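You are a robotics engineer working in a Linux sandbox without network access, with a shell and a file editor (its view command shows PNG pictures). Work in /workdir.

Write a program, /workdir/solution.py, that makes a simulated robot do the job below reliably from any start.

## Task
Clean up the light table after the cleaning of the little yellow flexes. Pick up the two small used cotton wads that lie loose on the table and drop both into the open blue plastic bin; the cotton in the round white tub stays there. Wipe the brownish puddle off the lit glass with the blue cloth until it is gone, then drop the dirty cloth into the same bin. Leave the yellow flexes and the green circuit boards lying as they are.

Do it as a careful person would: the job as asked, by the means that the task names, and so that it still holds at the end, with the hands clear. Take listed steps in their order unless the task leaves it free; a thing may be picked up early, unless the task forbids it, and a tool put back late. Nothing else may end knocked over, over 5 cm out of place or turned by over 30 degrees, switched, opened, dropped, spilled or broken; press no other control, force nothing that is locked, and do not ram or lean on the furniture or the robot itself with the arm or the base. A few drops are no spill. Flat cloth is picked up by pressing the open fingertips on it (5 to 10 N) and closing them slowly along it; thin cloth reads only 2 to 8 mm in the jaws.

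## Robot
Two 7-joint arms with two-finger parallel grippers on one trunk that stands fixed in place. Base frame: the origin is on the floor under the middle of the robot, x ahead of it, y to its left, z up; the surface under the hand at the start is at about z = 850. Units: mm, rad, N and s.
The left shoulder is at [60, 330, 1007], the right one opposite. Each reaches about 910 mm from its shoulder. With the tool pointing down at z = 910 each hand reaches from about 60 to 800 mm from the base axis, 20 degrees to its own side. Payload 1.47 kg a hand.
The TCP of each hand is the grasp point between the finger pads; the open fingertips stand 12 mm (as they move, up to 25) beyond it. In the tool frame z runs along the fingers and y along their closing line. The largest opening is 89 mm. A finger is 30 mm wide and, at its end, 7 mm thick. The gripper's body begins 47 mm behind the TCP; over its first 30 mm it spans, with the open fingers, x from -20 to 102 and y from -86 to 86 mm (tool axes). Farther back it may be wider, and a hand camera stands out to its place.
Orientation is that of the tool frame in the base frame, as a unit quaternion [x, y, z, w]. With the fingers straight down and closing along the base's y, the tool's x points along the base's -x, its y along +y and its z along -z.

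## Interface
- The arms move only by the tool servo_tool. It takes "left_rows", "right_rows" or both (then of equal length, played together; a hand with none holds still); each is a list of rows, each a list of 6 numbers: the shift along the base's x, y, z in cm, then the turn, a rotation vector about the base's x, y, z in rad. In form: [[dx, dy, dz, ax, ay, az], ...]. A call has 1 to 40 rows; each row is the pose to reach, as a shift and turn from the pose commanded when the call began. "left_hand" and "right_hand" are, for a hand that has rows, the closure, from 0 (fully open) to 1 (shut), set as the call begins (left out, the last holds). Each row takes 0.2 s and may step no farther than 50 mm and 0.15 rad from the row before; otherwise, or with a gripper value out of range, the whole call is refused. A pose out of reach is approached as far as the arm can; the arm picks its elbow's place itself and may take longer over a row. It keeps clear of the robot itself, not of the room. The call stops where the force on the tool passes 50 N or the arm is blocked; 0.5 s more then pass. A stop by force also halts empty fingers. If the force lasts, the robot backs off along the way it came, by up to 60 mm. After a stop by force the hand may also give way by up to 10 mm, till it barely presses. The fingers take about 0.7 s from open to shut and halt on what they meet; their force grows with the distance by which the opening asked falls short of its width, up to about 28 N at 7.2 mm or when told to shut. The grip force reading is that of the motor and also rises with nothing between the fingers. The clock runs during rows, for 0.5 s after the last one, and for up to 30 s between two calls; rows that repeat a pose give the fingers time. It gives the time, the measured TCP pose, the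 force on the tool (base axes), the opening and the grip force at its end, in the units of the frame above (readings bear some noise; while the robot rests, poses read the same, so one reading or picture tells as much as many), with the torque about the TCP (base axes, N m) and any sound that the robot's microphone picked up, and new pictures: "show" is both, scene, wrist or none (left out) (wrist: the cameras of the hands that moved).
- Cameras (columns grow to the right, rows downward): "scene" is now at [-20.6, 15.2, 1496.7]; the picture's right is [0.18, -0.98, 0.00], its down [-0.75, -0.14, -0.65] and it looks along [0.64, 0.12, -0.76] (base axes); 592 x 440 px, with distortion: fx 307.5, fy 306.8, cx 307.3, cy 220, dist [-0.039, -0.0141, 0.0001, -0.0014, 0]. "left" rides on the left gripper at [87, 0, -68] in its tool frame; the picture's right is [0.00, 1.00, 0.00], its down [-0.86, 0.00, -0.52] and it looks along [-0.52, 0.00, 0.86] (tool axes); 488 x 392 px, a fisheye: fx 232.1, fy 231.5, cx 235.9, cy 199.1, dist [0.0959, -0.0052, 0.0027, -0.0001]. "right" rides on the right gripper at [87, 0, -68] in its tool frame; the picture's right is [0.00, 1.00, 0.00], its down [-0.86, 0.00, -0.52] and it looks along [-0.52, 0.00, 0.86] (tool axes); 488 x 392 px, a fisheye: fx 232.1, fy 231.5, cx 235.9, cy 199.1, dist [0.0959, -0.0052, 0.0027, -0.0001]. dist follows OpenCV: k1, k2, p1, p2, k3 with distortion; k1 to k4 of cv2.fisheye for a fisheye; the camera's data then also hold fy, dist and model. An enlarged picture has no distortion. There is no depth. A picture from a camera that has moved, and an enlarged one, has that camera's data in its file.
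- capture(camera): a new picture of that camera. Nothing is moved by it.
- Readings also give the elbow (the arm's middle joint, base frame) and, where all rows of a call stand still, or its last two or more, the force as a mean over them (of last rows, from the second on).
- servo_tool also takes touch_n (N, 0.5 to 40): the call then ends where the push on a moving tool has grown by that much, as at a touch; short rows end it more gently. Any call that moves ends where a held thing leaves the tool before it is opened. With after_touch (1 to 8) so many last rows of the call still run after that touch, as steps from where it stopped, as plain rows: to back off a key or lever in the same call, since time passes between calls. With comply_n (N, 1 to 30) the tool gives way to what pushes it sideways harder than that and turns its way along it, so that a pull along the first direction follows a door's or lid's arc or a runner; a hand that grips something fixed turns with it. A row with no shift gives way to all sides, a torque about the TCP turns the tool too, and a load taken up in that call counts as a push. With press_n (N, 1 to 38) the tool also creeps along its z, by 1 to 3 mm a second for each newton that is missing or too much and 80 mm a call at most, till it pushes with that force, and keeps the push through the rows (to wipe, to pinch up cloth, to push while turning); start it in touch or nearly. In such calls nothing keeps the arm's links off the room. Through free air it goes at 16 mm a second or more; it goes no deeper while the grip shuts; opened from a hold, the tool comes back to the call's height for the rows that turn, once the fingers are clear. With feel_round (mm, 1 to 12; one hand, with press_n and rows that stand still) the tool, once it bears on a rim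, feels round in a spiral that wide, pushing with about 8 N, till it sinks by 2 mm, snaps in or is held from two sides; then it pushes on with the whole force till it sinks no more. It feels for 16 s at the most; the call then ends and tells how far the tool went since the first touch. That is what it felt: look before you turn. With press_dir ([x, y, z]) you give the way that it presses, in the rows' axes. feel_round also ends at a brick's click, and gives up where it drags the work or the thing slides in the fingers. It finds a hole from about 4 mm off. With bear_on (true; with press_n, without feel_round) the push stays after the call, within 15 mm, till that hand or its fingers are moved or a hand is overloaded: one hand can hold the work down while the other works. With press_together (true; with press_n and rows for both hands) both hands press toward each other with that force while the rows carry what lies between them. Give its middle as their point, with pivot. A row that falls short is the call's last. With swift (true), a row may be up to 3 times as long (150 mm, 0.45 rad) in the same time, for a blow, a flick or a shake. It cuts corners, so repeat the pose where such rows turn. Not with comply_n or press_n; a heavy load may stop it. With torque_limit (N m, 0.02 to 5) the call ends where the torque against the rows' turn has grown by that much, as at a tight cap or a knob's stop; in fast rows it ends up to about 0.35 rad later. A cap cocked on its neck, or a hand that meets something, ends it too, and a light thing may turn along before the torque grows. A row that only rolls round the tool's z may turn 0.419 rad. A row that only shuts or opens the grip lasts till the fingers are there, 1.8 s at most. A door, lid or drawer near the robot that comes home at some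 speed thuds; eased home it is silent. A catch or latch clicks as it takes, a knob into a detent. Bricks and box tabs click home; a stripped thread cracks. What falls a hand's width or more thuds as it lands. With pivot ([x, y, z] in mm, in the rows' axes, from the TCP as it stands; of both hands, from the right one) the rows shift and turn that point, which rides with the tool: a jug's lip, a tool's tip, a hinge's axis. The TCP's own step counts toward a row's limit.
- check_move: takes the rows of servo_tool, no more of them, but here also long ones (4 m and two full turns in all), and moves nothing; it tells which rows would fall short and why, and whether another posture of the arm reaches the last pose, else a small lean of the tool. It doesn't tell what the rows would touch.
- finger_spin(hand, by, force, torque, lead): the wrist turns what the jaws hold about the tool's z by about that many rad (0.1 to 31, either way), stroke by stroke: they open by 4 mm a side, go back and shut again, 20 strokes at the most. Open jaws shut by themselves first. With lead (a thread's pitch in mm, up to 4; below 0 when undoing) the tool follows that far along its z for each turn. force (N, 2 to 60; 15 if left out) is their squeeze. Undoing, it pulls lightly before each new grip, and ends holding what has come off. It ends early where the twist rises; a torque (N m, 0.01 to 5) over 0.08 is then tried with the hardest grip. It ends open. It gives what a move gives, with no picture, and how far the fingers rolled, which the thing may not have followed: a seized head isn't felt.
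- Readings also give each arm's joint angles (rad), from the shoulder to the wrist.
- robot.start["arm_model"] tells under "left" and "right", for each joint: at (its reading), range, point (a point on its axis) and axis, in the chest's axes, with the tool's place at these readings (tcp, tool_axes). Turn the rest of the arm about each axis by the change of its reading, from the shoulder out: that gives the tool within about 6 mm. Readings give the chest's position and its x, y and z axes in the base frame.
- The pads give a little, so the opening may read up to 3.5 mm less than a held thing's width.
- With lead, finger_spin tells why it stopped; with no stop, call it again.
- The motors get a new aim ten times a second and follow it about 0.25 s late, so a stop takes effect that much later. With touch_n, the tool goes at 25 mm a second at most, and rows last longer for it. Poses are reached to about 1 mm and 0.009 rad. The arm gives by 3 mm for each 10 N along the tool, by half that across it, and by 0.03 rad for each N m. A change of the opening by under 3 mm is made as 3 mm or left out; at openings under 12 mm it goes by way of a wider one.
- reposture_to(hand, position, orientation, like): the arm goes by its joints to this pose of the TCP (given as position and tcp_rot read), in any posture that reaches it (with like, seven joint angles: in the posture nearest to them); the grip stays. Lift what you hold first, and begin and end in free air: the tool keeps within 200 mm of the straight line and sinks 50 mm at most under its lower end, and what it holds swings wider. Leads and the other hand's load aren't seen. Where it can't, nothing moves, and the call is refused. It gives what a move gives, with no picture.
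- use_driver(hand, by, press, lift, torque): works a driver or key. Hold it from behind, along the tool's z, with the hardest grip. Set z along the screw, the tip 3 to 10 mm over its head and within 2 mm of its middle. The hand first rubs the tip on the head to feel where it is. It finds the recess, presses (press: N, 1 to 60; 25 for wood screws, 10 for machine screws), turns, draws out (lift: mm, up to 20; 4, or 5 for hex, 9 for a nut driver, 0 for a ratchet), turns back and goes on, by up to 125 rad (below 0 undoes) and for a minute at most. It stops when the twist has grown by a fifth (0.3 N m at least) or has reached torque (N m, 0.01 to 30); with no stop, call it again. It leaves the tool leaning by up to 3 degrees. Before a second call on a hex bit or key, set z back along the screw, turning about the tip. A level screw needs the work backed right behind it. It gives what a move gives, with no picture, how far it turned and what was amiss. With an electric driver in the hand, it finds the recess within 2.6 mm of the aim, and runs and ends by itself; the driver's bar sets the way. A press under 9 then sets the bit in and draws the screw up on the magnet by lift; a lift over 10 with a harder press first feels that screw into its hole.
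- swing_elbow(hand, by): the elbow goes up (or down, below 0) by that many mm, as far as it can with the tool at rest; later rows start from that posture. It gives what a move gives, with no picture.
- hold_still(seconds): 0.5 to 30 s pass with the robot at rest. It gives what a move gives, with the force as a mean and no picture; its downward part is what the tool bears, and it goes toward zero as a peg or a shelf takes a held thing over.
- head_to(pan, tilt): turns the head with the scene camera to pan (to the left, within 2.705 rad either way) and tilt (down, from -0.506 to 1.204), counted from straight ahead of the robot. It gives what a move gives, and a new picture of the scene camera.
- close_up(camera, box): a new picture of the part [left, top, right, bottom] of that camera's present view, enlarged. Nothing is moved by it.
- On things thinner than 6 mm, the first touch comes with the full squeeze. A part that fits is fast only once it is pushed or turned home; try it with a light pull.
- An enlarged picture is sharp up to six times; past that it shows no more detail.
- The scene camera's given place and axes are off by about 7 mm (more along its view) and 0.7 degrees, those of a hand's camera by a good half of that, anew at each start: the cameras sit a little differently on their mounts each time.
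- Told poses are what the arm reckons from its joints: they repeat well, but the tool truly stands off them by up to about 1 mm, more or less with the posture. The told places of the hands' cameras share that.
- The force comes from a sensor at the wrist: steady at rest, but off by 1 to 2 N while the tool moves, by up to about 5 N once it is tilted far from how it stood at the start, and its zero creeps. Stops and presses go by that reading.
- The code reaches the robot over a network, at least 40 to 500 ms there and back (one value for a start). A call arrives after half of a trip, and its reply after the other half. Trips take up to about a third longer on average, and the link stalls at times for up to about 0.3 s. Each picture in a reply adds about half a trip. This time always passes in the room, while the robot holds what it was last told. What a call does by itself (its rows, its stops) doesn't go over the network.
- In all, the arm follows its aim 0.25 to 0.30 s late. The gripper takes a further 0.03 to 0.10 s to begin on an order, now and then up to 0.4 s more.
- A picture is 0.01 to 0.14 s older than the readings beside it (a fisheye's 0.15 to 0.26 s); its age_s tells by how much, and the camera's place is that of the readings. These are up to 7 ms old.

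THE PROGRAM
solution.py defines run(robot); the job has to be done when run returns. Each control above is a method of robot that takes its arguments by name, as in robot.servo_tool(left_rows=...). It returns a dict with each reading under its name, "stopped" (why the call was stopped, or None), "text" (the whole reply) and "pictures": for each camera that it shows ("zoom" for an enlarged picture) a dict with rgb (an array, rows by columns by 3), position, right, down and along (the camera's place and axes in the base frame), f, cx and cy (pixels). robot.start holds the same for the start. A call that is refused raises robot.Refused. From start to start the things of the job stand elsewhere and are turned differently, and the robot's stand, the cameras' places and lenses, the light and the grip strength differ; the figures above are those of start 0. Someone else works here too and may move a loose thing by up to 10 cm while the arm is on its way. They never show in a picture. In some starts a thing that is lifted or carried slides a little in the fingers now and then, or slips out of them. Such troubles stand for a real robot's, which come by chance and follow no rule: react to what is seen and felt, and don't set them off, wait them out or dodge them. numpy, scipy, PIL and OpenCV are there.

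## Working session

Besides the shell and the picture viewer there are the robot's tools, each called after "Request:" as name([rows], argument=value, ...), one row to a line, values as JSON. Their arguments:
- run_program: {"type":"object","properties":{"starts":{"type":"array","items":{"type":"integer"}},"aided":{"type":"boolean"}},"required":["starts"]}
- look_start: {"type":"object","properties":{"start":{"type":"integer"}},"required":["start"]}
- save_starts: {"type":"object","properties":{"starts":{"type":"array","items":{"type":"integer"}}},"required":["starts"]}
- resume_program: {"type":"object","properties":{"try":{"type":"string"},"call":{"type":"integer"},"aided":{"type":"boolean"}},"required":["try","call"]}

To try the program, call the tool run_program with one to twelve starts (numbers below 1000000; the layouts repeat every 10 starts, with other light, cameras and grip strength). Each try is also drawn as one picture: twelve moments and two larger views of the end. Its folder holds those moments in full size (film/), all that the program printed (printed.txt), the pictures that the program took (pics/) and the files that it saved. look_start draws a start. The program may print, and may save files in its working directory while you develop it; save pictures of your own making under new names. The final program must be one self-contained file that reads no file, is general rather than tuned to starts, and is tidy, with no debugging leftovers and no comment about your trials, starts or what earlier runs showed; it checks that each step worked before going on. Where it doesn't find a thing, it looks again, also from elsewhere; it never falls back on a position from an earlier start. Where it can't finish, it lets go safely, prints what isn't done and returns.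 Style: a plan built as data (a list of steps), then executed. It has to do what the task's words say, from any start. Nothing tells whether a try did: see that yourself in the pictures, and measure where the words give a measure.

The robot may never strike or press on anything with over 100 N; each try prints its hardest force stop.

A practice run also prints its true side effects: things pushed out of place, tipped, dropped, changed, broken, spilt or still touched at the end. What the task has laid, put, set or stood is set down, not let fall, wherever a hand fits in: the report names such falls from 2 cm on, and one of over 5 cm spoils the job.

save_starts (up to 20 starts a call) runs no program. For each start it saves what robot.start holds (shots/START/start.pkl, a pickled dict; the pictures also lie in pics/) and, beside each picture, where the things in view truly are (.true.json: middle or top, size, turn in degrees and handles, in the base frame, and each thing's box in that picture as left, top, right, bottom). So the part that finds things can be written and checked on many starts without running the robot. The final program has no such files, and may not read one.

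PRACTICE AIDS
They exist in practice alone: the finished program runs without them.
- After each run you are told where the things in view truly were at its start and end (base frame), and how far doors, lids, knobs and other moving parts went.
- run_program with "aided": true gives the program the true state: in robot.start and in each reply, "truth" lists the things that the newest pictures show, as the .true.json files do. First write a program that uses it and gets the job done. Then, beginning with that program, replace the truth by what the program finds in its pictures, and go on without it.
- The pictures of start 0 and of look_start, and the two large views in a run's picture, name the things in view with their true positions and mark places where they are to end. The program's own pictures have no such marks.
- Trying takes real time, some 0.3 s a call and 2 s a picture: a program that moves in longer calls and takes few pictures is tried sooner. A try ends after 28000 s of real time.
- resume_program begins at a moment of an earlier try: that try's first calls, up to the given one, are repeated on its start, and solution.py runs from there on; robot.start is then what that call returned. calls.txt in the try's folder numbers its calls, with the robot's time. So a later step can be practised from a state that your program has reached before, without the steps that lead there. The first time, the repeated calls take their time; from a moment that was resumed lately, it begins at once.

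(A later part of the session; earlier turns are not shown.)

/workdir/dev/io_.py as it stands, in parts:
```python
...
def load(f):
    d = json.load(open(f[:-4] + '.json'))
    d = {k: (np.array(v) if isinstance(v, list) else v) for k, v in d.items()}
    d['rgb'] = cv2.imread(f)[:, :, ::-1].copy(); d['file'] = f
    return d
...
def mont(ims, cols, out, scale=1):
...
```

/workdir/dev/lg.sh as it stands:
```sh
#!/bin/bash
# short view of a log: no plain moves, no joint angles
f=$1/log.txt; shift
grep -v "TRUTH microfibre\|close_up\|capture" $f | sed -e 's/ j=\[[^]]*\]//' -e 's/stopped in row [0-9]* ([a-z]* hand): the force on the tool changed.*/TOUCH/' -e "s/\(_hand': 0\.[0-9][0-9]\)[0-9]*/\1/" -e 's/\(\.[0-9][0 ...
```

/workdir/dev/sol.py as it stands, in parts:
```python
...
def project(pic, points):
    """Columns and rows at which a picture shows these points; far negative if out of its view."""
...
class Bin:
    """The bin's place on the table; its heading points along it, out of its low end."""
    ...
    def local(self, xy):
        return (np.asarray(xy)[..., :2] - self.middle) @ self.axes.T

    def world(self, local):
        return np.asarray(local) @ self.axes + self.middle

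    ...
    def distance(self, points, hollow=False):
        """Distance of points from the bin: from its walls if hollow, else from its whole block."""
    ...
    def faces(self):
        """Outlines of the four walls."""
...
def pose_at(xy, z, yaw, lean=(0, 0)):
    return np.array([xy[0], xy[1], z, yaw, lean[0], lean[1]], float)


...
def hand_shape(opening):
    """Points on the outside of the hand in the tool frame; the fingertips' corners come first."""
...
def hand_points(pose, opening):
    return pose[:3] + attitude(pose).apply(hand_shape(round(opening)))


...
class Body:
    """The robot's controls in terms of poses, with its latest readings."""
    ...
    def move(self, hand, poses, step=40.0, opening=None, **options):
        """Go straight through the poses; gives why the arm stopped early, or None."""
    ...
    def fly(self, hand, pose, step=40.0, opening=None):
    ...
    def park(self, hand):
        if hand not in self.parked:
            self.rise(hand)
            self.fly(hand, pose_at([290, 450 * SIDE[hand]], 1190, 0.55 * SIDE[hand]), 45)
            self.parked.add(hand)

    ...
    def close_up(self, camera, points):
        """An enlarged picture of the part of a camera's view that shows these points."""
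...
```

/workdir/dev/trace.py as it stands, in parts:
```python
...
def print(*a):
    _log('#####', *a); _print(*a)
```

```bash
cd /workdir && W=140 dev/lg.sh runs/012_start5 | sed -n 1,130p
```

```text
1 t=2.1 servo left n=7 {} p=[ 290.  450. 1190.] [ 0.55  0.   -0.  ] F=[-0.3, -0.2, -0.2] w=88.8 gf=0.0  
      TRUTH used cotton wad [530.0, -61.0, 853.0] 
      TRUTH parts bin [572.0, 355.0, 912.0] -141.0
2 t=4.8 servo right n=10 {} p=[ 290. -450. 1190.] [-0.55  0.    0.  ] F=[-0.2, 0.3, 0.0] w=88.8 gf=0.2  
3 head_to {'pan': 0.0, 'tilt': 0.85}
   > find_bin Bin([588.5 378.6], 220, fit 0.95) (0.2s)
      TRUTH cotton wad [666.0, 250.0, 854.0] 
   > find_wads [Wad([538.4 -51. ] c=4.9 22x24)] (0.9s)
   > find_wads [] (0.4s)
   > find_wads [Wad([ 566.2 -255.9] c=1.1 12x34)] (0.2s)
   > find_wads [Wad([ 163.6 -172.2] c=1.3 27x29)] (0.2s)
   > find_wads [] (0.1s)
   > find_wads [Wad([ 164.1 -171.9] c=1.3 27x29)] (0.1s)
10 t=15.3 servo left n=19 {} p=[ 675.  466. 1072.] [ 2.88 -0.    0.  ] F=[-0.2, 0.1, 0.0] w=88.8 gf=0.1  
      TRUTH fresh cotton wad [720.0, 753.0, 861.0] 
      TRUTH fresh cotton wad [702.0, 787.0, 861.0] 
      TRUTH fresh cotton wad [720.0, 753.0, 861.0] 
      TRUTH fresh cotton wad [702.0, 787.0, 861.0] 
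   > find_wads [Wad([626.2 688.6] c=3.9 11x27)] (0.6s)
12 t=20.1 servo left n=15 {'left_hand': 0.0} p=[ 454.  -29. 1031.] [ 2.88  0.   -0.  ] F=[-0.3, 0.0, -0.4] w=88.8 gf=0.1  
   > find_wads [Wad([529.7 -60.2] c=1.3 20x21)] (0.1s)
14 t=24.1 servo left n=14 {'left_hand': 0.0} p=[ 553.   25. 1032.] [ 1.31 -0.01 -0.  ] F=[0.0, 0.2, -0.1] w=88.8 gf=0.0  
   > find_wads [Wad([530.  -61.9] c=1.6 19x20)] (0.1s)
   > measure_wad [Wad([529.  -61.1] c=1.6 19x20), []] (0.3s)
   > plan_wad_grasp [[529.28, -60.62, 1031.0, -0.52, 0.0, 0.0], [529.28, -60.62, 898.32, -0.52, 0.0, 0.0], [529.28, -60.62, 874.32, -0.52, 0
16 t=28.6 servo left n=16 {'left_hand': 0.57} p=[ 528.  -61. 1032.] [-0.52 -0.   -0.  ] F=[0.0, 0.0, -0.2] w=38.0 gf=0.1  
17 t=34.9 servo left n=15 {'touch_n': 7} p=[529. -60. 898.] [-0.52  0.   -0.  ] F=[0.0, 0.0, -0.3] w=38.0 gf=0.1  
   > find_wads [Wad([524. -59.] c=1.6 20x21)] (0.1s)
19 t=38.8 servo left n=17 {'touch_n': 2.5} p=[530. -61. 874.] [-0.52  0.   -0.  ] F=[-0.3, 0.3, 0.7] w=38.0 gf=0.0 TOUCH
20 t=41.6 servo left n=5 {'left_hand': 1.0, 'press_n': 2} p=[530. -61. 874.] [-0.52  0.   -0.  ] F=[-0.2, -0.1, 2.3] w=0.4 gf=27.5  
      TRUTH used cotton wad [531.0, -61.0, 857.0] 
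21 t=43.2 servo left n=4 {} p=[529. -60. 897.] [-0.52 -0.01  0.  ] F=[0.1, 0.4, -0.1] w=0.4 gf=27.5  
      TRUTH used cotton wad [530.0, -60.0, 880.0] 
22 t=45.7 servo left n=8 {} p=[ 530.  -61. 1031.] [-0.53  0.   -0.  ] F=[-0.2, -0.1, -0.3] w=0.4 gf=27.9  
      TRUTH used cotton wad [532.0, -62.0, 1013.0] 
   > plan_drop [[598.21, 367.15, 1031.0, 0.7, 0.0, 0.0], [598.21, 367.15, 935.0, 0.7, 0.0, 0.0]] (0.0s)
23 t=50.3 servo left n=19 {} p=[ 597.  367. 1031.] [ 0.7 -0.  -0. ] F=[-0.3, -0.2, -0.2] w=0.4 gf=27.9  
      TRUTH used cotton wad [599.0, 369.0, 1013.0] 
      TRUTH fresh cotton wad [720.0, 753.0, 861.0] 
   > find_bin Bin([599.4 321.2], 399, fit 0.95) (0.4s)
   > plan_drop [[589.82, 332.75, 1031.0, 0.69, 0.0, 0.0], [589.82, 332.75, 935.0, 0.69, 0.0, 0.0]] (0.0s)
25 t=52.4 servo left n=3 {} p=[ 590.  333. 1031.] [0.69 0.   0.  ] F=[-0.4, 0.4, -0.3] w=0.4 gf=28.5  
      TRUTH used cotton wad [592.0, 334.0, 1013.0] 
   > find_bin Bin([569.8 361.3], 219, fit 0.93) (0.3s)
   > plan_drop [[579.17, 349.65, 1031.0, 0.68, 0.0, 0.0], [579.17, 349.65, 935.0, 0.68, 0.0, 0.0]] (0.0s)
27 t=54.2 servo left n=2 {} p=[ 579.  350. 1031.] [0.67 0.   0.  ] F=[0.0, -0.1, -0.3] w=0.4 gf=28.0  
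      TRUTH used cotton wad [581.0, 351.0, 1014.0] 
   > find_bin Bin([601.3 322.5], 400, fit 0.94) (0.2s)
##### Setback: the bin's place is unsure.
29 t=58.9 servo left n=16 {'left_hand': 0.0} p=[ 551.  732. 1032.] [ 2.62 -0.   -0.  ] F=[-0.4, 0.3, 0.0] w=88.8 gf=0.0  
      TRUTH used cotton wad [495.0, 398.0, 859.0] 
      TRUTH fresh cotton wad [702.0, 787.0, 861.0] 
      TRUTH fresh cotton wad [720.0, 753.0, 861.0] 
      TRUTH fresh cotton wad [702.0, 787.0, 861.0] 
      TRUTH fresh cotton wad [720.0, 753.0, 861.0] 
   > find_wads [] (0.1s)
      TRUTH fresh cotton wad [702.0, 787.0, 861.0] 
      TRUTH fresh cotton wad [720.0, 753.0, 861.0] 
   > find_wads [] (0.3s)
   > measure_wad SETBACK no wad lies where one was seen
##### Setback: no wad lies where one was seen.
32 t=64.1 servo left n=17 {} p=[ 290.  450. 1191.] [0.55 0.   0.  ] F=[-0.1, 0.1, -0.2] w=88.8 gf=0.1  
33 head_to {'pan': 0.0, 'tilt': 0.85}
   > find_bin Bin([588.  378.8], 220, fit 0.95) (0.3s)
   > find_wads [] (0.6s)
   > find_wads [] (0.3s)
   > find_wads [Wad([ 566.2 -256.3] c=1.1 12x33)] (0.3s)
   > find_wads [Wad([ 163.6 -172.1] c=1.2 22x38)] (0.2s)
   > find_wads [] (0.1s)
   > find_wads [Wad([ 163.7 -171.8] c=1.3 28x28)] (0.1s)
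40 t=74.3 servo left n=19 {} p=[ 674.  465. 1072.] [2.88 0.01 0.  ] F=[-0.2, -0.2, 0.2] w=88.8 gf=0.0  
      TRUTH fresh cotton wad [702.0, 787.0, 861.0] 
      TRUTH fresh cotton wad [720.0, 753.0, 861.0] 
      TRUTH fresh cotton wad [702.0, 787.0, 861.0] 
   > find_wads [Wad([625.4 687. ] c=3.7 12x26), Wad([497.2 398.7] c=1.9 21x23), Wad([608.5 501.3] c=1.2 13x36)] (0.6s)
42 t=78.9 servo left n=14 {} p=[ 464.   22. 1072.] [2.88 0.   0.  ] F=[-0.1, 0.0, 0.1] w=88.8 gf=0.0  
   > find_wads [Wad([661.5 242.6] c=6.9 22x26)] (0.2s)
44 t=81.7 servo left n=7 {} p=[ 695.   22. 1072.] [ 2.88  0.25 -0.12] F=[-0.5, -0.1, -0.3] w=88.8 gf=0.1  
   > find_wads [Wad([670.3 243.1] c=5.7 21x26)] (0.5s)
46 t=85.4 servo left n=10 {} p=[ 464.  252. 1072.] [ 2.88  0.01 -0.  ] F=[-0.6, 0.2, -0.1] w=88.8 gf=0.1  
   > find_wads [Wad([494.6 397.1] c=1.3 18x19)] (0.2s)
48 t=88.1 servo left n=7 {} p=[ 694.  252. 1072.] [ 2.88  0.03 -0.  ] F=[-0.2, 0.0, -0.3] w=88.8 gf=0.1  
   > find_wads [Wad([668.7 249.5] c=7.0 18x26), Wad([591.9 106.3] c=2.4 11x34), Wad([497.8 396.5] c=1.4 20x21)] (0.6s)
50 t=91.0 servo left n=5 {'left_hand': 0.0} p=[ 577.  265. 1032.] [ 2.88  0.01 -0.01] F=[-0.3, 0.0, -0.2] w=88.8 gf=0.1  
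   > find_wads [Wad([664.7 249.4] c=7.3 19x27)] (0.1s)
52 t=95.0 servo left n=14 {'left_hand': 0.0} p=[ 687.  333. 1032.] [ 1.31 -0.    0.  ] F=[-0.5, 0.3, -0.3] w=88.8 gf=0.1  
   > find_wads [Wad([665.8 249.7] c=7.5 19x26)] (0.1s)
   > measure_wad [Wad([665.4 249. ] c=7.5 19x26), 756 pts at [699. 261.]] (0.3s)
54 t=97.6 servo left n=6 {} p=[ 600.  425. 1112.] [1.31 0.   0.  ] F=[-0.6, -0.2, -0.4] w=88.8 gf=0.0  
      TRUTH fresh cotton wad [720.0, 753.0, 861.0] 
   > find_bin Bin([566.3 356.6], 217, fit 0.93) (0.2s)
   > plan_wad_grasp [[689.2, 214.52, 1031.0, 2.09, 0.0, 0.0], [673.82, 234.91, 900.14, 2.09, -0.11, 0.19], [671.21, 239.45, 876.72, 2.09, -0
56 t=101.7 servo left n=8 {'left_hand': 0.49} p=[ 689.  214. 1031.] [2.09 0.   0.  ] F=[0.1, -0.1, -0.4] w=45.2 gf=0.0  
57 t=108.0 servo left n=15 {'touch_n': 7} p=[674. 235. 900.] [ 2.09 -0.11  0.19] F=[-0.2, 0.1, -0.3] w=45.2 gf=0.0  
   > find_wads [Wad([669.1 243.4] c=5.6 23x27)] (0.1s)
59 t=111.5 servo left n=17 {'touch_n': 2.5} p=[672. 238. 883.] [ 2.09 -0.11  0.19] F=[0.1, -0.2, 0.7] w=45.2 gf=0.1 TOUCH
60 t=112.9 servo left n=9 {'touch_n': 2.5} p=[672. 238. 883.] [ 2.09 -0.11  0.19] F=[-0.3, -0.2, 0.7] w=45.2 gf=0.0 TOUCH
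##### Setback: the fingers did not meet the table where it should be.
61 t=115.7 servo left n=10 {} p=[ 675.  233. 1031.] [2.09 0.   0.01] F=[-0.3, -0.1, -0.1] w=45.2 gf=0.0  
62 t=117.5 servo left n=5 {'left_hand': 0.0} p=[ 548.  181. 1031.] [ 2.09  0.   -0.  ] F=[-0.6, 0.2, -0.1] w=88.8 gf=0.1  
   > find_wads [] (0.1s)
   > find_wads [Wad([663.6 243.9] c=5.9 22x26)] (0.1s)
65 t=120.1 servo left n=5 {'left_hand': 0.0} p=[ 621.  320. 1032.] [ 2.1 -0.  -0. ] F=[-0.4, 0.3, -0.1] w=88.8 gf=0.1  
   > find_wads [Wad([665.2 248.8] c=7.5 18x28)] (0.1s)
67 t=124.1 servo left n=14 {'left_hand': 0.0} p=[ 590.  205. 1032.] [ 3.66 -0.    0.  ] F=[-0.1, 0.2, -0.2] w=88.8 gf=0.0  
   > find_wads [Wad([665.5 249.4] c=7.6 19x26)] (0.1s)
   > measure_wad [Wad([665.1 249.2] c=7.6 19x26), 697 pts at [693. 251.]] (0.5s)
69 t=126.9 servo left n=7 {} p=[ 525.  333. 1112.] [ 3.67 -0.   -0.  ] F=[-0.6, -0.1, -0.5] w=88.8 gf=0.1  
   > find_bin Bin([564.7 358. ], 219, fit 0.92) (0.2s)
   > plan_wad_grasp [[689.51, 217.89, 1031.0, 2.36, 0.0, 0.0], [674.76, 236.1, 901.87, 2.36, -0.11, 0.19], [672.14, 240.63, 878.45, 2.36, -0
71 t=131.7 servo left n=12 {'left_hand': 0.52} p=[ 690.  218. 1031.] [2.35 0.   0.  ] F=[-0.6, 0.1, -0.1] w=42.0 gf=0.1  
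72 t=137.8 servo left n=15 {'touch_n': 7} p=[674. 236. 902.] [ 2.35 -0.11  0.18] F=[-0.5, 0.2, 0.2] w=42.4 gf=0.1  
   > find_wads [Wad([669.9 245. ] c=6.9 20x28)] (0.1s)
74 t=141.6 servo left n=18 {'touch_n': 2.5} p=[674. 239. 883.] [ 2.36 -0.11  0.2 ] F=[-0.4, 0.2, 0.4] w=42.4 gf=0.1 TOUCH
75 t=143.7 servo left n=5 {'left_hand': 1.0, 'press_n': 2} p=[673. 240. 883.] [ 2.36 -0.11  0.2 ] F=[-1.4, -0.4, 2.6] w=0.0 gf=22.3  
      TRUTH cotton wad [662.0, 247.0, 854.0] 
76 t=145.1 servo left n=3 {} p=[675. 236. 901.] [ 2.36 -0.11  0.19] F=[-0.4, -0.1, 0.1] w=0.0 gf=22.9  
77 t=147.4 servo left n=8 {} p=[ 689.  218. 1030.] [2.36 0.   0.  ] F=[-0.6, -0.3, 0.0] w=0.0 gf=22.6  
   > plan_drop [[574.09, 346.39, 1031.0, 3.82, 0.0, 0.0], [574.09, 346.39, 935.0, 3.82, 0.0, 0.0]] (0.0s)
78 t=150.8 servo left n=13 {} p=[ 574.  346. 1032.] [3.83 0.   0.  ] F=[-0.2, -0.2, 0.2] w=0.0 gf=22.7  
   > find_bin Bin([594.8 320.1], 397, fit 0.95) (0.2s)
   > plan_drop [[585.7, 332.0, 1031.0, 3.79, 0.0, 0.0], [585.7, 332.0, 935.0, 3.79, 0.0, 0.0]] (0.0s)
80 t=152.6 servo left n=2 {} p=[ 586.  333. 1031.] [ 3.79 -0.01 -0.  ] F=[-0.3, -0.3, -0.3] w=0.0 gf=22.8  
   > find_bin Bin([563.6 357. ], 220, fit 0.94) (0.2s)
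   > plan_drop [[573.14, 345.46, 1031.0, 3.83, 0.0, 0.0], [573.14, 345.46, 935.0, 3.83, 0.0, 0.0]] (0.0s)
82 t=154.3 servo left n=2 {} p=[ 573.  346. 1031.] [ 3.84  0.   -0.  ] F=[-0.4, -0.2, 0.2] w=0.0 gf=23.0  
   > find_bin Bin([596.1 319.7], 398, fit 0.95) (0.4s)
##### Setback: the bin's place is unsure.
84 t=158.7 servo left n=14 {} p=[ 431.  398. 1111.] [ 2.19  0.01 -0.  ] F=[-0.3, -0.2, -0.3] w=0.0 gf=22.2  
85 t=162.2 servo left n=14 {} p=[ 290.  450. 1190.] [0.55 0.   0.  ] F=[-0.5, 0.0, 0.0] w=0.0 gf=22.9  
```

```bash
cd /workdir && ls runs/012_start5/pics | grep png | head -60 | tr '\n' ' '; cat dev/io_.py dev/mont.py
```

```text
000_left.png 000_right.png 000_scene.png 003_scene.png 004_zoom.png 005_zoom.png 006_zoom.png 007_zoom.png 008_zoom.png 009_zoom.png 012_left.png 014_zoom.png 017_zoom.png 021_zoom.png 029_left.png 031_left.png 033_left.png 036_zoom.png 037_left.png 040_scene.png 041_zoom.png 042_zoom.png 043_zoom.png 044_zoom.png 045_zoom.png 046_zoom.png 049_left.png 051_left.png 054_left.png 056_left.png 059_left.png 061_zoom.png 064_zoom.png 066_left.png 071_zoom.png 077_zoom.png 078_left.png 080_zoom.png 083_zoom.png 085_left.png 089_zoom.png 097_left.png 099_left.png 101_left.png 105_scene.png 106_zoom.png 107_zoom.png 108_zoom.png 109_zoom.png 110_zoom.png 111_zoom.png 113_left.png 116_left.png 120_left.png 122_left.png 124_left.png 126_zoom.png 129_zoom.png 131_left.png 135_zoom.png import json, glob, cv2, numpy as np, os
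def load(f):
    d = json.load(open(f[:-4] + '.json'))
    d = {k: (np.array(v) if isinstance(v, list) else v) for k, v in d.items()}
    d['rgb'] = cv2.imread(f)[:, :, ::-1].copy(); d['file'] = f
    return d
def pics(run, pat='*'):
    return [load(f) for f in sorted(glob.glob(f'{run}/pics/{pat}.png'))]
def mont(ims, cols, out, scale=1):
    H = max(i.shape[0] for i in ims); W = max(i.shape[1] for i in ims)
    M = np.zeros(((len(ims) + cols - 1) // cols * H, cols * W, 3), np.uint8)
    for k, i in enumerate(ims):
        if i.ndim == 2: i = np.dstack([i] * 3)
        M[k // cols * H:k // cols * H + i.shape[0], k % cols * W:k % cols * W + i.shape[1]] = i
    if scale != 1: M = cv2.resize(M, None, fx=scale, fy=scale, interpolation=cv2.INTER_AREA if scale < 1 else cv2.INTER_NEAREST)
    cv2.imwrite(out, M[:, :, ::-1])
import sys, cv2, numpy as np
out=sys.argv[1]; cols=int(sys.argv[2]); H=int(sys.argv[3]); ims=[]
for f in sys.argv[4:]:
    im=cv2.imread(f); s=H/im.shape[0]
    im=cv2.resize(im,None,fx=s,fy=s,interpolation=cv2.INTER_AREA if s<1 else cv2.INTER_CUBIC)
    cv2.putText(im,'/'.join(f.split('/')[-3::2])[-30:],(3,14),0,0.45,(0,0,255),1); ims.append(im)
W=max(i.shape[1] for i in ims); H=max(i.shape[0] for i in ims)
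rows=(len(ims)+cols-1)//cols; M=np.zeros((rows*H,cols*W,3),np.uint8)
for k,i in enumerate(ims): M[k//cols*H:k//cols*H+i.shape[0],k%cols*W:k%cols*W+i.shape[1]]=i
cv2.imwrite(out,M)
```

```bash
cd /workdir && P=runs/012_start5/pics; python3 dev/mont.py view/a.png 3 400 $P/029_left.png $P/066_left.png $P/064_zoom.png $P/071_zoom.png $P/089_zoom.png $P/085_left.png
```

```text
(no output)
```

View /workdir/view/a.png

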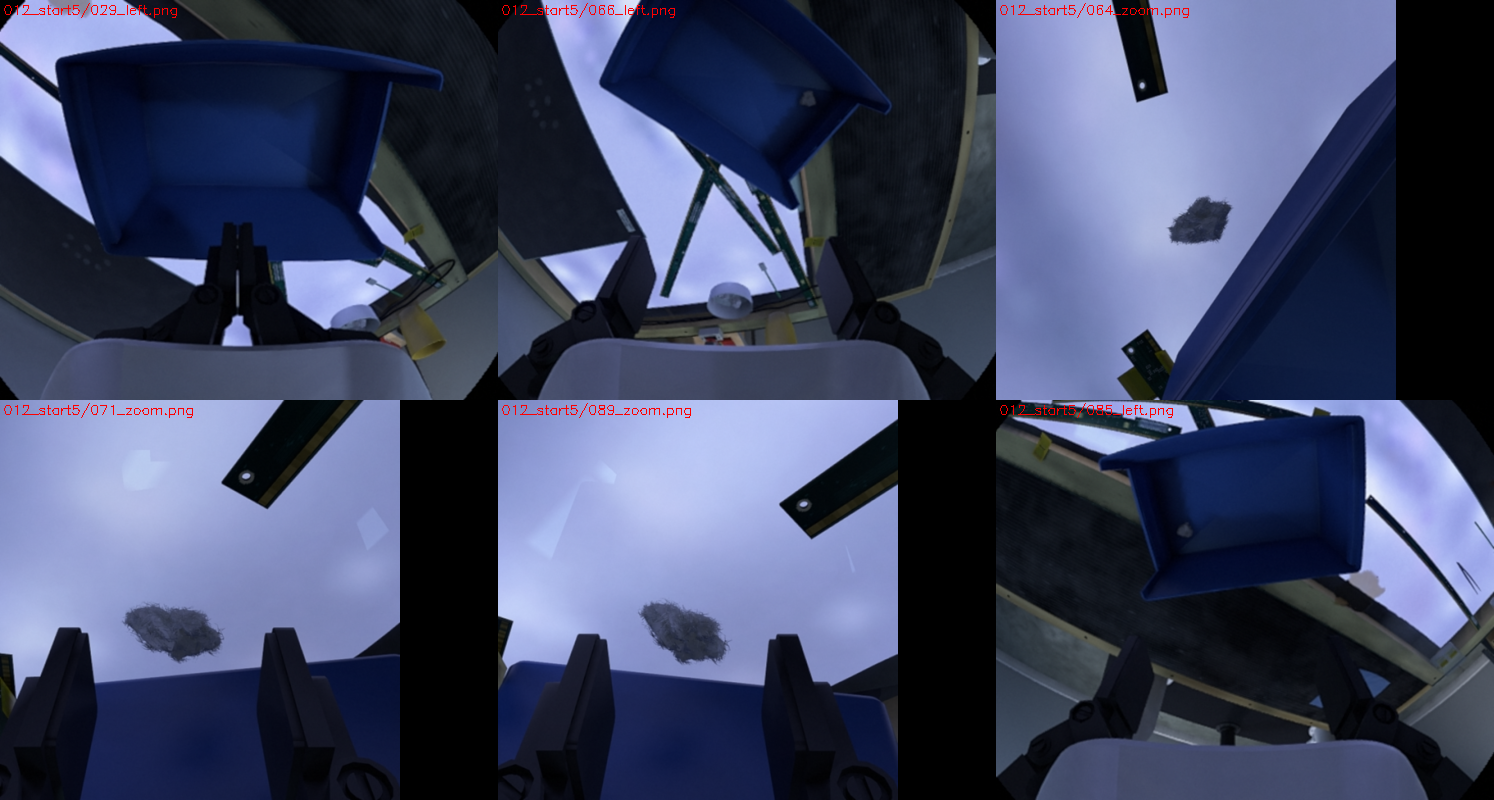

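```bash
cd /workdir && python3 - <<'E'
import json
for t in json.load(open('shots/5/pics/000_scene.true.json')) if __import__('os').path.exists('shots/5/pics/000_scene.true.json') else []:
    if 'bin' in str(t): print(t)
E
ls shots/5 shots/5/pics; python3 - <<'E'
import sys; sys.path.insert(0,'/workdir/dev')
from io_ import *; import sol, math
from sol import *
ims=[]
for run,f,(x,y,a) in [('012_start5','029_left',(572,355,-141)),('012_start5','066_left',(572,355,-141)),('012_start5','085_left',(572,355,-141)),('012_start5','003_scene',(572,355,-141))]:
    p=load(f'/workdir/runs/{run}/pics/{f}.png'); b=Bin(x,y,math.radians(a-90))
    im=cv2.resize((255*(p['rgb']/255)**0.5).astype(np.uint8),None,fx=2,fy=2,interpolation=cv2.INTER_CUBIC)
    for u,v in zip(*project(p,b.faces())):
        cv2.polylines(im,[np.rint(np.c_[u*2+.5,v*2+.5]).astype(np.int32)],True,(255,255,0),1)
    if 'scene' in f:
        im=cv2.resize(im[220:460,200:530],None,fx=2.5,fy=2.5,interpolation=cv2.INTER_CUBIC)
    ims.append(im[:600,:900])
mont(ims,2,'/workdir/view/a.png')
E
```

```text
shots/5:
pics
start.pkl

shots/5/pics:
000_left.json
000_left.png
000_left.true.json
000_right.json
000_right.png
000_right.true.json
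000_scene.json
000_scene.png
000_scene.true.json
```

View /workdir/view/a.png

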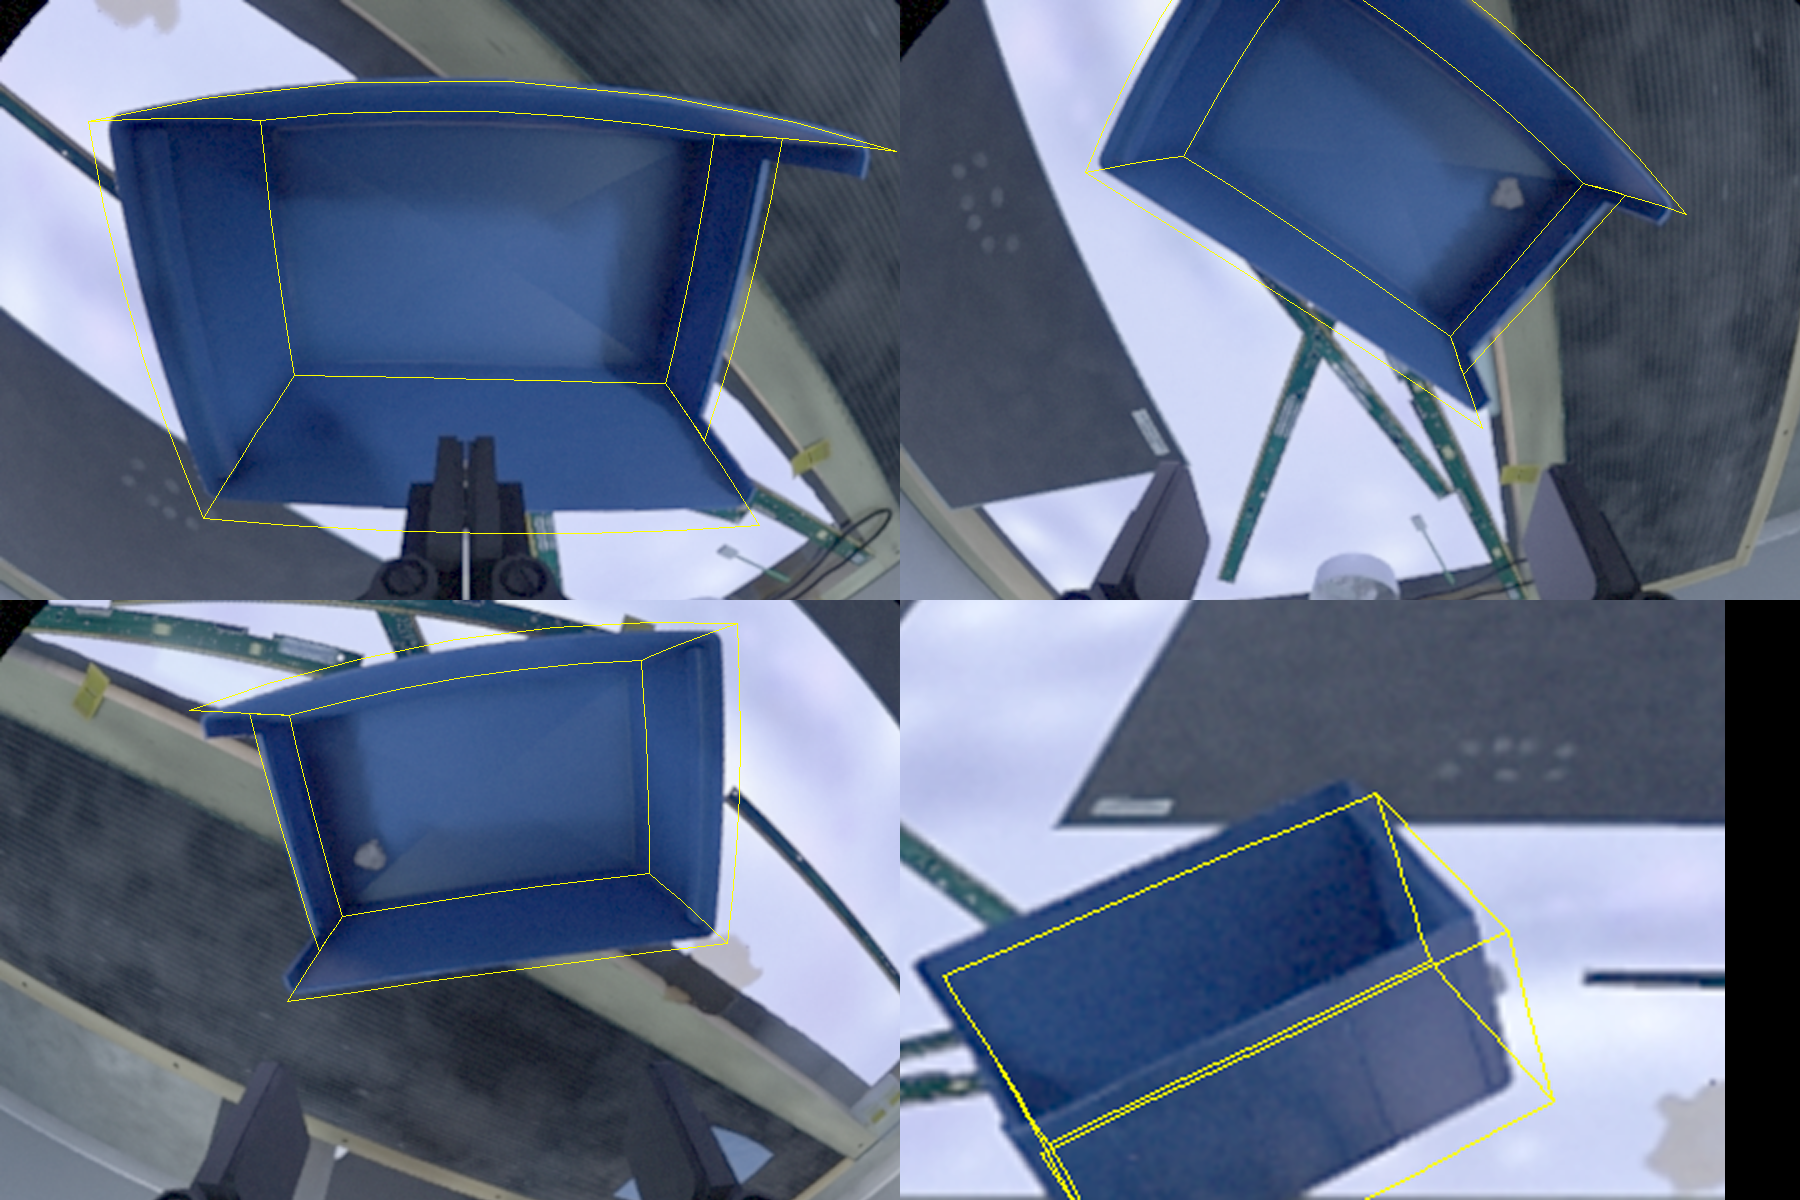

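```bash
cd /workdir && python3 - <<'E'
import json,glob,collections
S=collections.defaultdict(dict)
for s in range(39):
    for f in glob.glob(f'shots/{s}/pics/*.true.json'):
        d=json.load(open(f))
        d=d if isinstance(d,list) else d.get('things',d)
        for t in d:
            if any(k in t['name'] for k in ('bin','wad','cloth')):
                S[t['name']].setdefault(tuple(t.get('size',())),set()).add(s)
print(json.load(open('shots/5/pics/000_scene.true.json')).__repr__()[:700])
for n,v in S.items():
    print(n)
    for k,x in v.items(): print('   ',k,sorted(x))
E
```

```text
{'time_s': 0.0, 'things': [{'name': 'used cotton wad', 'centre': [530.0, -61.0, 853.0], 'corners': [[540.0, -66.0, 852.0], [531.0, -49.0, 852.0], [520.0, -61.0, 852.0], [521.0, -68.0, 853.0]], 'top_z': 858.0, 'box': [345, 242, 354, 248]}, {'name': 'parts bin', 'centre': [572.0, 355.0, 912.0], 'size': [150.0, 235.0, 125.0], 'yaw': -141.0, 'tilt': 0, 'foot_top_z': [850.0, 975.0], 'handles': [[499.0, 444.0, 915.0]], 'box': [137, 164, 249, 257]}, {'name': 'microfibre cloth', 'centre': [343.0, -102.0, 851.0], 'corners': [[417.0, -175.0, 851.0], [413.0, -28.0, 851.0], [266.0, -28.0, 851.0], [270.0, -175.0, 851.0]], 'top_z': 853.0, 'own_corners': [[266.0, -28.0, 851.0], [270.0, -175.0, 851.0], [417
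used cotton wad
    () [0, 1, 2, 3, 5, 6, 7, 8, 10, 11, 12, 13, 15, 16, 17, 18, 20, 21, 22, 23, 25, 26, 27, 28, 30, 31, 32, 33, 35, 36, 37, 38]
parts bin
    (150.0, 235.0, 125.0) [0, 1, 2, 3, 5, 6, 7, 8, 10, 11, 12, 13, 15, 16, 17, 18, 20, 21, 22, 23, 25, 26, 27, 28, 30, 31, 32, 33, 35, 36, 37, 38]
cotton wad
    () [0, 1, 2, 3, 6, 7, 8, 10, 11, 12, 13, 15, 16, 17, 18, 20, 21, 22, 23, 25, 26, 27, 28, 30, 31, 32, 33, 35, 36, 37, 38]
microfibre cloth
    () [0, 1, 2, 3, 5, 6, 7, 8, 10, 11, 12, 13, 15, 16, 17, 18, 20, 21, 22, 23, 25, 26, 27, 28, 30, 31, 32, 33, 35, 36, 37, 38]
```

```bash
cd /workdir && python3 - <<'E'
import sys; sys.path.insert(0,'/workdir/dev')
from io_ import *; import sol, math
from sol import *
b=Bin(572,355,math.radians(-141-90))
for pose,op in [([672,238,883,2.09,-.11,.19],45.2),([674,239,883,2.36,-.11,.2],42.4)]:
    pose=np.array(pose,float); P=hand_points(pose,op); d=b.distance(P); k=np.argsort(d)[:3]
    print(d[k].round(1), hand_shape(round(op))[k].round(0).tolist(), 'tips z', P[:4].round(1).tolist())
E
grep -n "touch_n': 2.5" runs/012_start5/log.txt | cut -c1-200 | head; W=140 dev/lg.sh runs/012_start5 | sed -n 131,260p | grep -A7 "plan_wad"
```

```text
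[10.4 10.9 12.5] [[-28.0, 54.0, -45.0], [-16.0, 30.0, 24.0], [-16.0, 36.0, 12.0]] tips z [[688.1, 271.2, 863.2], [635.2, 240.9, 863.3], [703.6, 244.1, 856.2], [650.7, 213.8, 856.3]]
[13.  14.3 15.1] [[-16.0, -29.0, 24.0], [-28.0, -54.0, -45.0], [-16.0, -35.0, 12.0]] tips z [[680.7, 275.1, 864.9], [639.7, 234.3, 861.2], [703.1, 253.2, 858.0], [662.0, 212.4, 854.3]]
40:19 t=38.8 servo left n=17 {'touch_n': 2.5} p=[530. -61. 874.] [-0.52  0.   -0.  ] F=[-0.3, 0.3, 0.7] w=38.0 gf=0.0 j=[0.9, 0.6, -0.2, 1.5, 0.1, 1.0, -3.1] stopped in row 14 (left hand): the force o
127:59 t=111.5 servo left n=17 {'touch_n': 2.5} p=[672. 238. 883.] [ 2.09 -0.11  0.19] F=[0.1, -0.2, 0.7] w=45.2 gf=0.1 j=[0.5, 0.8, -0.5, 1.2, 0.2, 1.3, -1.0] stopped in row 12 (left hand): the force
128:60 t=112.9 servo left n=9 {'touch_n': 2.5} p=[672. 238. 883.] [ 2.09 -0.11  0.19] F=[-0.3, -0.2, 0.7] w=45.2 gf=0.0 j=[0.5, 0.8, -0.5, 1.2, 0.2, 1.3, -1.0] stopped in row 3 (left hand): the force 
151:74 t=141.6 servo left n=18 {'touch_n': 2.5} p=[674. 239. 883.] [ 2.36 -0.11  0.2 ] F=[-0.4, 0.2, 0.4] w=42.4 gf=0.1 j=[0.6, 0.8, -0.6, 1.2, 0.3, 1.4, -0.8] stopped in row 13 (left hand): the force
220:113 t=220.5 servo left n=17 {'touch_n': 2.5} p=[667. 235. 883.] [ 2.09 -0.11  0.2 ] F=[-0.6, 0.1, 1.1] w=42.4 gf=0.1 j=[-0.4, 1.2, 1.4, 1.2, -1.2, 1.8, -0.4] stopped in row 12 (left hand): the for
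221:114 t=221.8 servo left n=9 {'touch_n': 2.5} p=[667. 235. 883.] [ 2.09 -0.11  0.2 ] F=[-0.1, 0.4, 1.4] w=42.4 gf=0.0 j=[-0.4, 1.2, 1.4, 1.2, -1.2, 1.8, -0.4] stopped in row 3 (left hand): the force
244:128 t=250.6 servo left n=18 {'touch_n': 2.5} p=[668. 236. 884.] [ 2.35 -0.11  0.19] F=[-0.4, -0.2, 0.8] w=38.8 gf=0.0 j=[-0.4, 1.2, 1.4, 1.2, -1.2, 1.7, -0.1] stopped in row 13 (left hand): the fo
304:162 t=316.9 servo left n=18 {'touch_n': 2.5} p=[668. 236. 884.] [ 2.36 -0.11  0.19] F=[0.0, -0.4, 0.5] w=38.8 gf=0.0 j=[-0.5, 1.3, 1.5, 1.2, -1.3, 1.8, -0.1] stopped in row 13 (left hand): the for
403:211 t=410.1 servo left n=17 {'touch_n': 2.5} p=[663. 233. 884.] [ 2.35 -0.11  0.2 ] F=[0.5, 0.2, 0.5] w=27.6 gf=0.1 j=[-0.5, 1.4, 1.7, 1.2, -1.5, 2.0, -0.0] stopped in row 13 (left hand): the forc
509:260 t=500.2 servo left n=17 {'touch_n': 2.5} p=[662. 234. 885.] [ 2.35 -0.11  0.19] F=[-0.2, 0.0, 1.0] w=30.8 gf=0.0 j=[-0.5, 1.3, 1.5, 1.2, -1.3, 1.8, -0.1] stopped in row 12 (left hand): the for
   > plan_wad_grasp [[684.8, 210.73, 1031.0, 2.09, 0.0, 0.0], [669.08, 231.79, 900.28, 2.09, -0.11, 0.19], [666.46, 236.33, 876.86, 2.09, -0
110 t=210.6 servo left n=8 {'left_hand': 0.51} p=[ 685.  210. 1031.] [ 2.1 -0.  -0. ] F=[-0.7, 0.1, 0.1] w=42.4 gf=0.0  
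111 t=216.9 servo left n=15 {'touch_n': 7} p=[669. 232. 900.] [ 2.09 -0.11  0.19] F=[-0.8, 0.1, 0.5] w=42.4 gf=0.1  
   > find_wads [Wad([664.5 240.6] c=5.8 21x28)] (0.1s)
113 t=220.5 servo left n=17 {'touch_n': 2.5} p=[667. 235. 883.] [ 2.09 -0.11  0.2 ] F=[-0.6, 0.1, 1.1] w=42.4 gf=0.1 TOUCH
114 t=221.8 servo left n=9 {'touch_n': 2.5} p=[667. 235. 883.] [ 2.09 -0.11  0.2 ] F=[-0.1, 0.4, 1.4] w=42.4 gf=0.0 TOUCH
##### Setback: the fingers did not meet the table where it should be.
115 t=224.6 servo left n=10 {} p=[ 670.  231. 1031.] [ 2.1  0.  -0. ] F=[-0.6, -0.1, 0.0] w=42.4 gf=0.1  
--
   > plan_wad_grasp [[684.77, 213.77, 1031.0, 2.36, 0.0, 0.0], [669.76, 232.48, 902.01, 2.36, -0.11, 0.19], [667.14, 237.01, 878.59, 2.36, -
125 t=240.8 servo left n=12 {'left_hand': 0.56} p=[ 685.  213. 1030.] [2.36 0.   0.  ] F=[-0.4, 0.0, -0.2] w=38.8 gf=0.1  
126 t=247.0 servo left n=15 {'touch_n': 7} p=[670. 233. 902.] [ 2.35 -0.11  0.19] F=[-0.3, 0.0, 0.0] w=38.8 gf=0.0  
   > find_wads [Wad([664.8 241.9] c=7.1 19x29)] (0.1s)
128 t=250.6 servo left n=18 {'touch_n': 2.5} p=[668. 236. 884.] [ 2.35 -0.11  0.19] F=[-0.4, -0.2, 0.8] w=38.8 gf=0.0 TOUCH
129 t=252.8 servo left n=5 {'left_hand': 1.0, 'press_n': 2} p=[668. 236. 884.] [ 2.35 -0.11  0.19] F=[0.3, 0.4, 3.0] w=0.0 gf=22.4  
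130 t=254.2 servo left n=3 {} p=[670. 232. 901.] [ 2.35 -0.11  0.2 ] F=[-0.3, -0.2, -0.3] w=0.0 gf=22.6  
131 t=256.6 servo left n=8 {} p=[ 685.  214. 1031.] [ 2.36 -0.   -0.  ] F=[-0.4, 0.0, 0.0] w=0.0 gf=22.6  
--
   > plan_wad_grasp [[684.78, 213.93, 1031.0, 2.36, 0.0, 0.0], [669.94, 232.42, 902.01, 2.36, -0.11, 0.19], [667.32, 236.96, 878.59, 2.36, -
159 t=307.1 servo left n=18 {'left_hand': 0.56} p=[ 684.  214. 1030.] [2.35 0.   0.  ] F=[-0.3, -0.4, -0.2] w=38.8 gf=0.1  
160 t=313.2 servo left n=15 {'touch_n': 7} p=[670. 232. 902.] [ 2.36 -0.11  0.19] F=[-0.2, 0.0, -0.4] w=38.8 gf=0.1  
   > find_wads [Wad([665.3 242. ] c=7.1 19x28)] (0.1s)
162 t=316.9 servo left n=18 {'touch_n': 2.5} p=[668. 236. 884.] [ 2.36 -0.11  0.19] F=[0.0, -0.4, 0.5] w=38.8 gf=0.0 TOUCH
163 t=319.1 servo left n=5 {'left_hand': 1.0, 'press_n': 2} p=[668. 236. 883.] [ 2.36 -0.11  0.19] F=[-0.5, 0.3, 2.6] w=0.0 gf=22.4  
      TRUTH cotton wad [657.0, 246.0, 854.0] 
164 t=320.5 servo left n=3 {} p=[670. 232. 901.] [ 2.35 -0.11  0.19] F=[-0.2, 0.2, -0.2] w=0.0 gf=22.0  
```

```bash
cd /workdir && cat dev/sol.py > solution.py && cat >> solution.py <<'E'

def run(robot):
    b = Body(robot); h='right'
    b.park('left'); b.park('right')
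    def tb():
        rep = robot.capture(camera='scene')
        for t in rep['truth']:
            if 'bin' in t['name']: return Bin(*t['centre'][:2], math.radians(t['yaw']-90))
    bn = tb(); out=open('log.txt','w')
    for name, dy, ds, op in [('-x', -3*math.pi/2, (22,27,32,37,42,47,52,58,64,72), 45), ('y', -math.pi, (36,44,52,60,68,76), 45), ('y0', -math.pi, (20, 30,40,48,56,64), 0), ('+x', -math.pi/2, (25,35,50,70,90,105,115,125), 45)]:
        for d in ds:
            xy = bn.world([-20, -75-d]); yaw = bn.heading+dy
            b.fly(h, pose_at(xy, 1010, yaw), opening=op)
            st = b.move(h, [pose_at(xy, 880, yaw)], 6, touch_n=2)
            p = b.pose(h)
            print(name, 'd', round(-75-bn.local(p)[1],1), 'rim above tcp', round(975-p[2],1), bool(st), b.readings[h+'_wrist_force'], file=out, flush=True)
            b.move(h, [pose_at(xy, 1010, yaw)], 30)
        b.park(h); bn = tb() or bn
        print('bin', bn.middle, bn.heading, file=out, flush=True)
E
```

```text
(no output)
```

Request:
run_program(starts=[0], aided=true)

```text
start 0: the program ran to its end; ended at 285 s after 107 calls; force stops 0; side effects: none; picture: runs/013_start0/film.png
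truly, at the start (base frame, mm): used cotton wad middle [530.0, -161.0, 853.0]; parts bin middle [330.0, 149.0, 912.0], turned 97.0 degrees; cotton wad middle [608.0, 160.0, 854.0]; microfibre cloth middle [343.0, -202.0, 851.0], its own corners [[266.0, -128.0, 851.0], [270.0, -275.0, 851.0], [417.0, -275.0, 851.0], [413.0, -128.0, 851.0]], 100% lying open; driver flex middle [597.0, 203.0, 850.0], turned -28.0 degrees; middle of the flex middle [608.0, 197.0, 850.0], turned to 0.0 degrees (shut 0.0, open 80.0); curled end of the flex middle [620.0, 191.0, 852.0], turned to 1.3 degrees (shut 0.0, open 80.0); driver flex middle [541.0, -349.0, 854.0], turned -94.0 degrees
truly, at the end (base frame, mm): used cotton wad middle [530.0, -161.0, 853.0]; parts bin middle [335.0, 163.0, 912.0], turned 98.0 degrees; cotton wad middle [608.0, 160.0, 854.0]; microfibre cloth middle [343.0, -202.0, 851.0], its own corners [[266.0, -128.0, 851.0], [270.0, -275.0, 851.0], [417.0, -275.0, 851.0], [413.0, -128.0, 851.0]], 100% lying open; driver flex middle [499.0, 564.0, 850.0], turned -18.0 degrees; middle of the flex middle [512.0, 560.0, 850.0], turned to 0.0 degrees (shut 0.0, open 80.0); curled end of the flex middle [539.0, -375.0, 856.0], turned to 1.3 degrees (shut 0.0, open 80.0); curled end of the flex middle [525.0, 556.0, 852.0], turned to 1.3 degrees (shut 0.0, open 80.0); middle of the flex middle [540.0, -362.0, 854.0], turned to 0.0 degrees (shut 0.0, open 80.0); driver flex middle [541.0, -349.0, 854.0], turned -94.0 degrees; clear flex box middle [555.0, -360.0, 864.0], turned -90.0 degrees; curled end of the flex middle [573.0, -373.0, 856.0], turned to 1.3 degrees (shut 0.0, open 80.0); middle of the flex middle [572.0, -360.0, 854.0], turned to 0.0 degrees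 (shut 0.0, open 80.0)
truly, parts that move: middle of the flex turns from 0 (shut) to 80 (open) degrees: 0 at the start, 0 to 0 on the way, 0 at the end; curled end of the flex turns from 0 (shut) to 80 (open) degrees: 1.3 at the start, 1.3 to 1.3 on the way, 1.3 at the end; middle of the flex turns from 0 (shut) to 80 (open) degrees: 0 at the start, 0 to 0 on the way, 0 at the end; curled end of the flex turns from 0 (shut) to 80 (open) degrees: 1.3 at the start, 1.3 to 1.3 on the way, 1.3 at the end; curled end of the flex turns from 0 (shut) to 80 (open) degrees: 1.3 at the start, 1.3 to 1.3 on the way, 1.3 at the end; middle of the flex turns from 0 (shut) to 80 (open) degrees: 0 at the start, 0 to 0 on the way, 0 at the end; curled end of the flex turns from 0 (shut) to 80 (open) degrees: 1.3 at the start, 1.3 to 1.3 on the way, 1.3 at the end; middle of the flex turns from 0 (shut) to 80 (open) degrees: 0 at the start, 0 to 0 on the way, 0 at the end
```

```bash
cd /workdir && cat runs/013_start0/log.txt
```

```text
-x d 22.7 rim above tcp 96.0 True [0.0, 0.0, -0.1]
-x d 26.8 rim above tcp 81.7 True [-0.2, 0.3, 1.2]
-x d 32.0 rim above tcp 81.7 True [0.3, 0.0, 0.8]
-x d 36.8 rim above tcp 81.9 True [-0.1, -0.4, 1.4]
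-x d 41.7 rim above tcp 81.7 True [-0.3, -0.1, 0.9]
-x d 47.7 rim above tcp 82.4 True [0.0, 0.1, 0.3]
-x d 51.9 rim above tcp 94.9 False [-0.2, 0.3, 0.3]
-x d 57.8 rim above tcp 95.2 False [-0.3, 0.0, 0.1]
-x d 64.7 rim above tcp 95.4 False [-0.1, 0.5, 0.0]
-x d 71.6 rim above tcp 94.5 False [0.0, 0.1, 0.0]
bin [332. 157.] 0.12217304763960307
y d 35.6 rim above tcp -15.7 True [-0.2, -0.3, 0.7]
y d 44.1 rim above tcp 24.9 True [-0.1, 0.2, -0.1]
y d 51.8 rim above tcp 33.5 True [-0.1, -0.3, -0.1]
y d 60.1 rim above tcp 39.1 True [-0.3, 0.3, -0.5]
y d 67.5 rim above tcp 45.9 True [0.3, -0.1, 0.5]
y d 75.5 rim above tcp 95.0 False [0.0, 0.5, 0.4]
bin [333. 160.] 0.13962634015954636
y0 d 19.7 rim above tcp 22.2 True [0.2, 0.3, 0.2]
y0 d 29.8 rim above tcp 31.6 True [-0.2, -0.1, 0.7]
y0 d 40.1 rim above tcp 34.3 True [-0.2, -0.1, 1.2]
y0 d 47.3 rim above tcp 37.0 True [0.1, -0.1, 0.1]
y0 d 56.2 rim above tcp 95.9 False [0.4, 0.9, 0.1]
y0 d 63.5 rim above tcp 95.3 False [-0.1, 0.4, 0.2]
bin [335. 163.] 0.13962634015954636
+x d 25.1 rim above tcp 46.5 True [0.1, -0.4, 1.2]
+x d 35.1 rim above tcp 94.2 False [-0.2, 0.4, -0.1]
+x d 49.9 rim above tcp 95.2 False [0.5, 0.1, 0.2]
+x d 69.3 rim above tcp 92.2 True [0.1, 0.2, 0.6]
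+x d 89.7 rim above tcp 67.5 True [-0.2, -0.3, 0.3]
+x d 105.2 rim above tcp 80.0 True [-0.3, -0.1, 0.3]
+x d 114.9 rim above tcp 95.5 False [0.0, -0.1, -0.2]
+x d 125.2 rim above tcp 94.8 False [-0.1, 0.2, -0.1]
bin [335. 163.] 0.13962634015954636
```

```bash
cd /workdir && cat dev/sol.py > solution.py && cat >> solution.py <<'E'

def run(robot):
    import pickle
    b = Body(robot); h='right'
    b.park('left'); b.park('right')
    b.fly('left', pose_at([330, 170], 1090, 1.57, (0, -1.0)))
    out=[]
    for yaw in (0, -1.57, -3.14, -4.71):
        b.fly(h, pose_at([400, -190], 1000, yaw), opening=45)
        p = b.pose(h)
        pic = b.close_up('left', np.array([[x,y,z] for x in (-130,130) for y in (-30,30) for z in (-30,260)]) + p[:3])
        out.append((p, pic))
    pickle.dump(out, open('hand.pkl','wb'))
E
```

```text
(no output)
```

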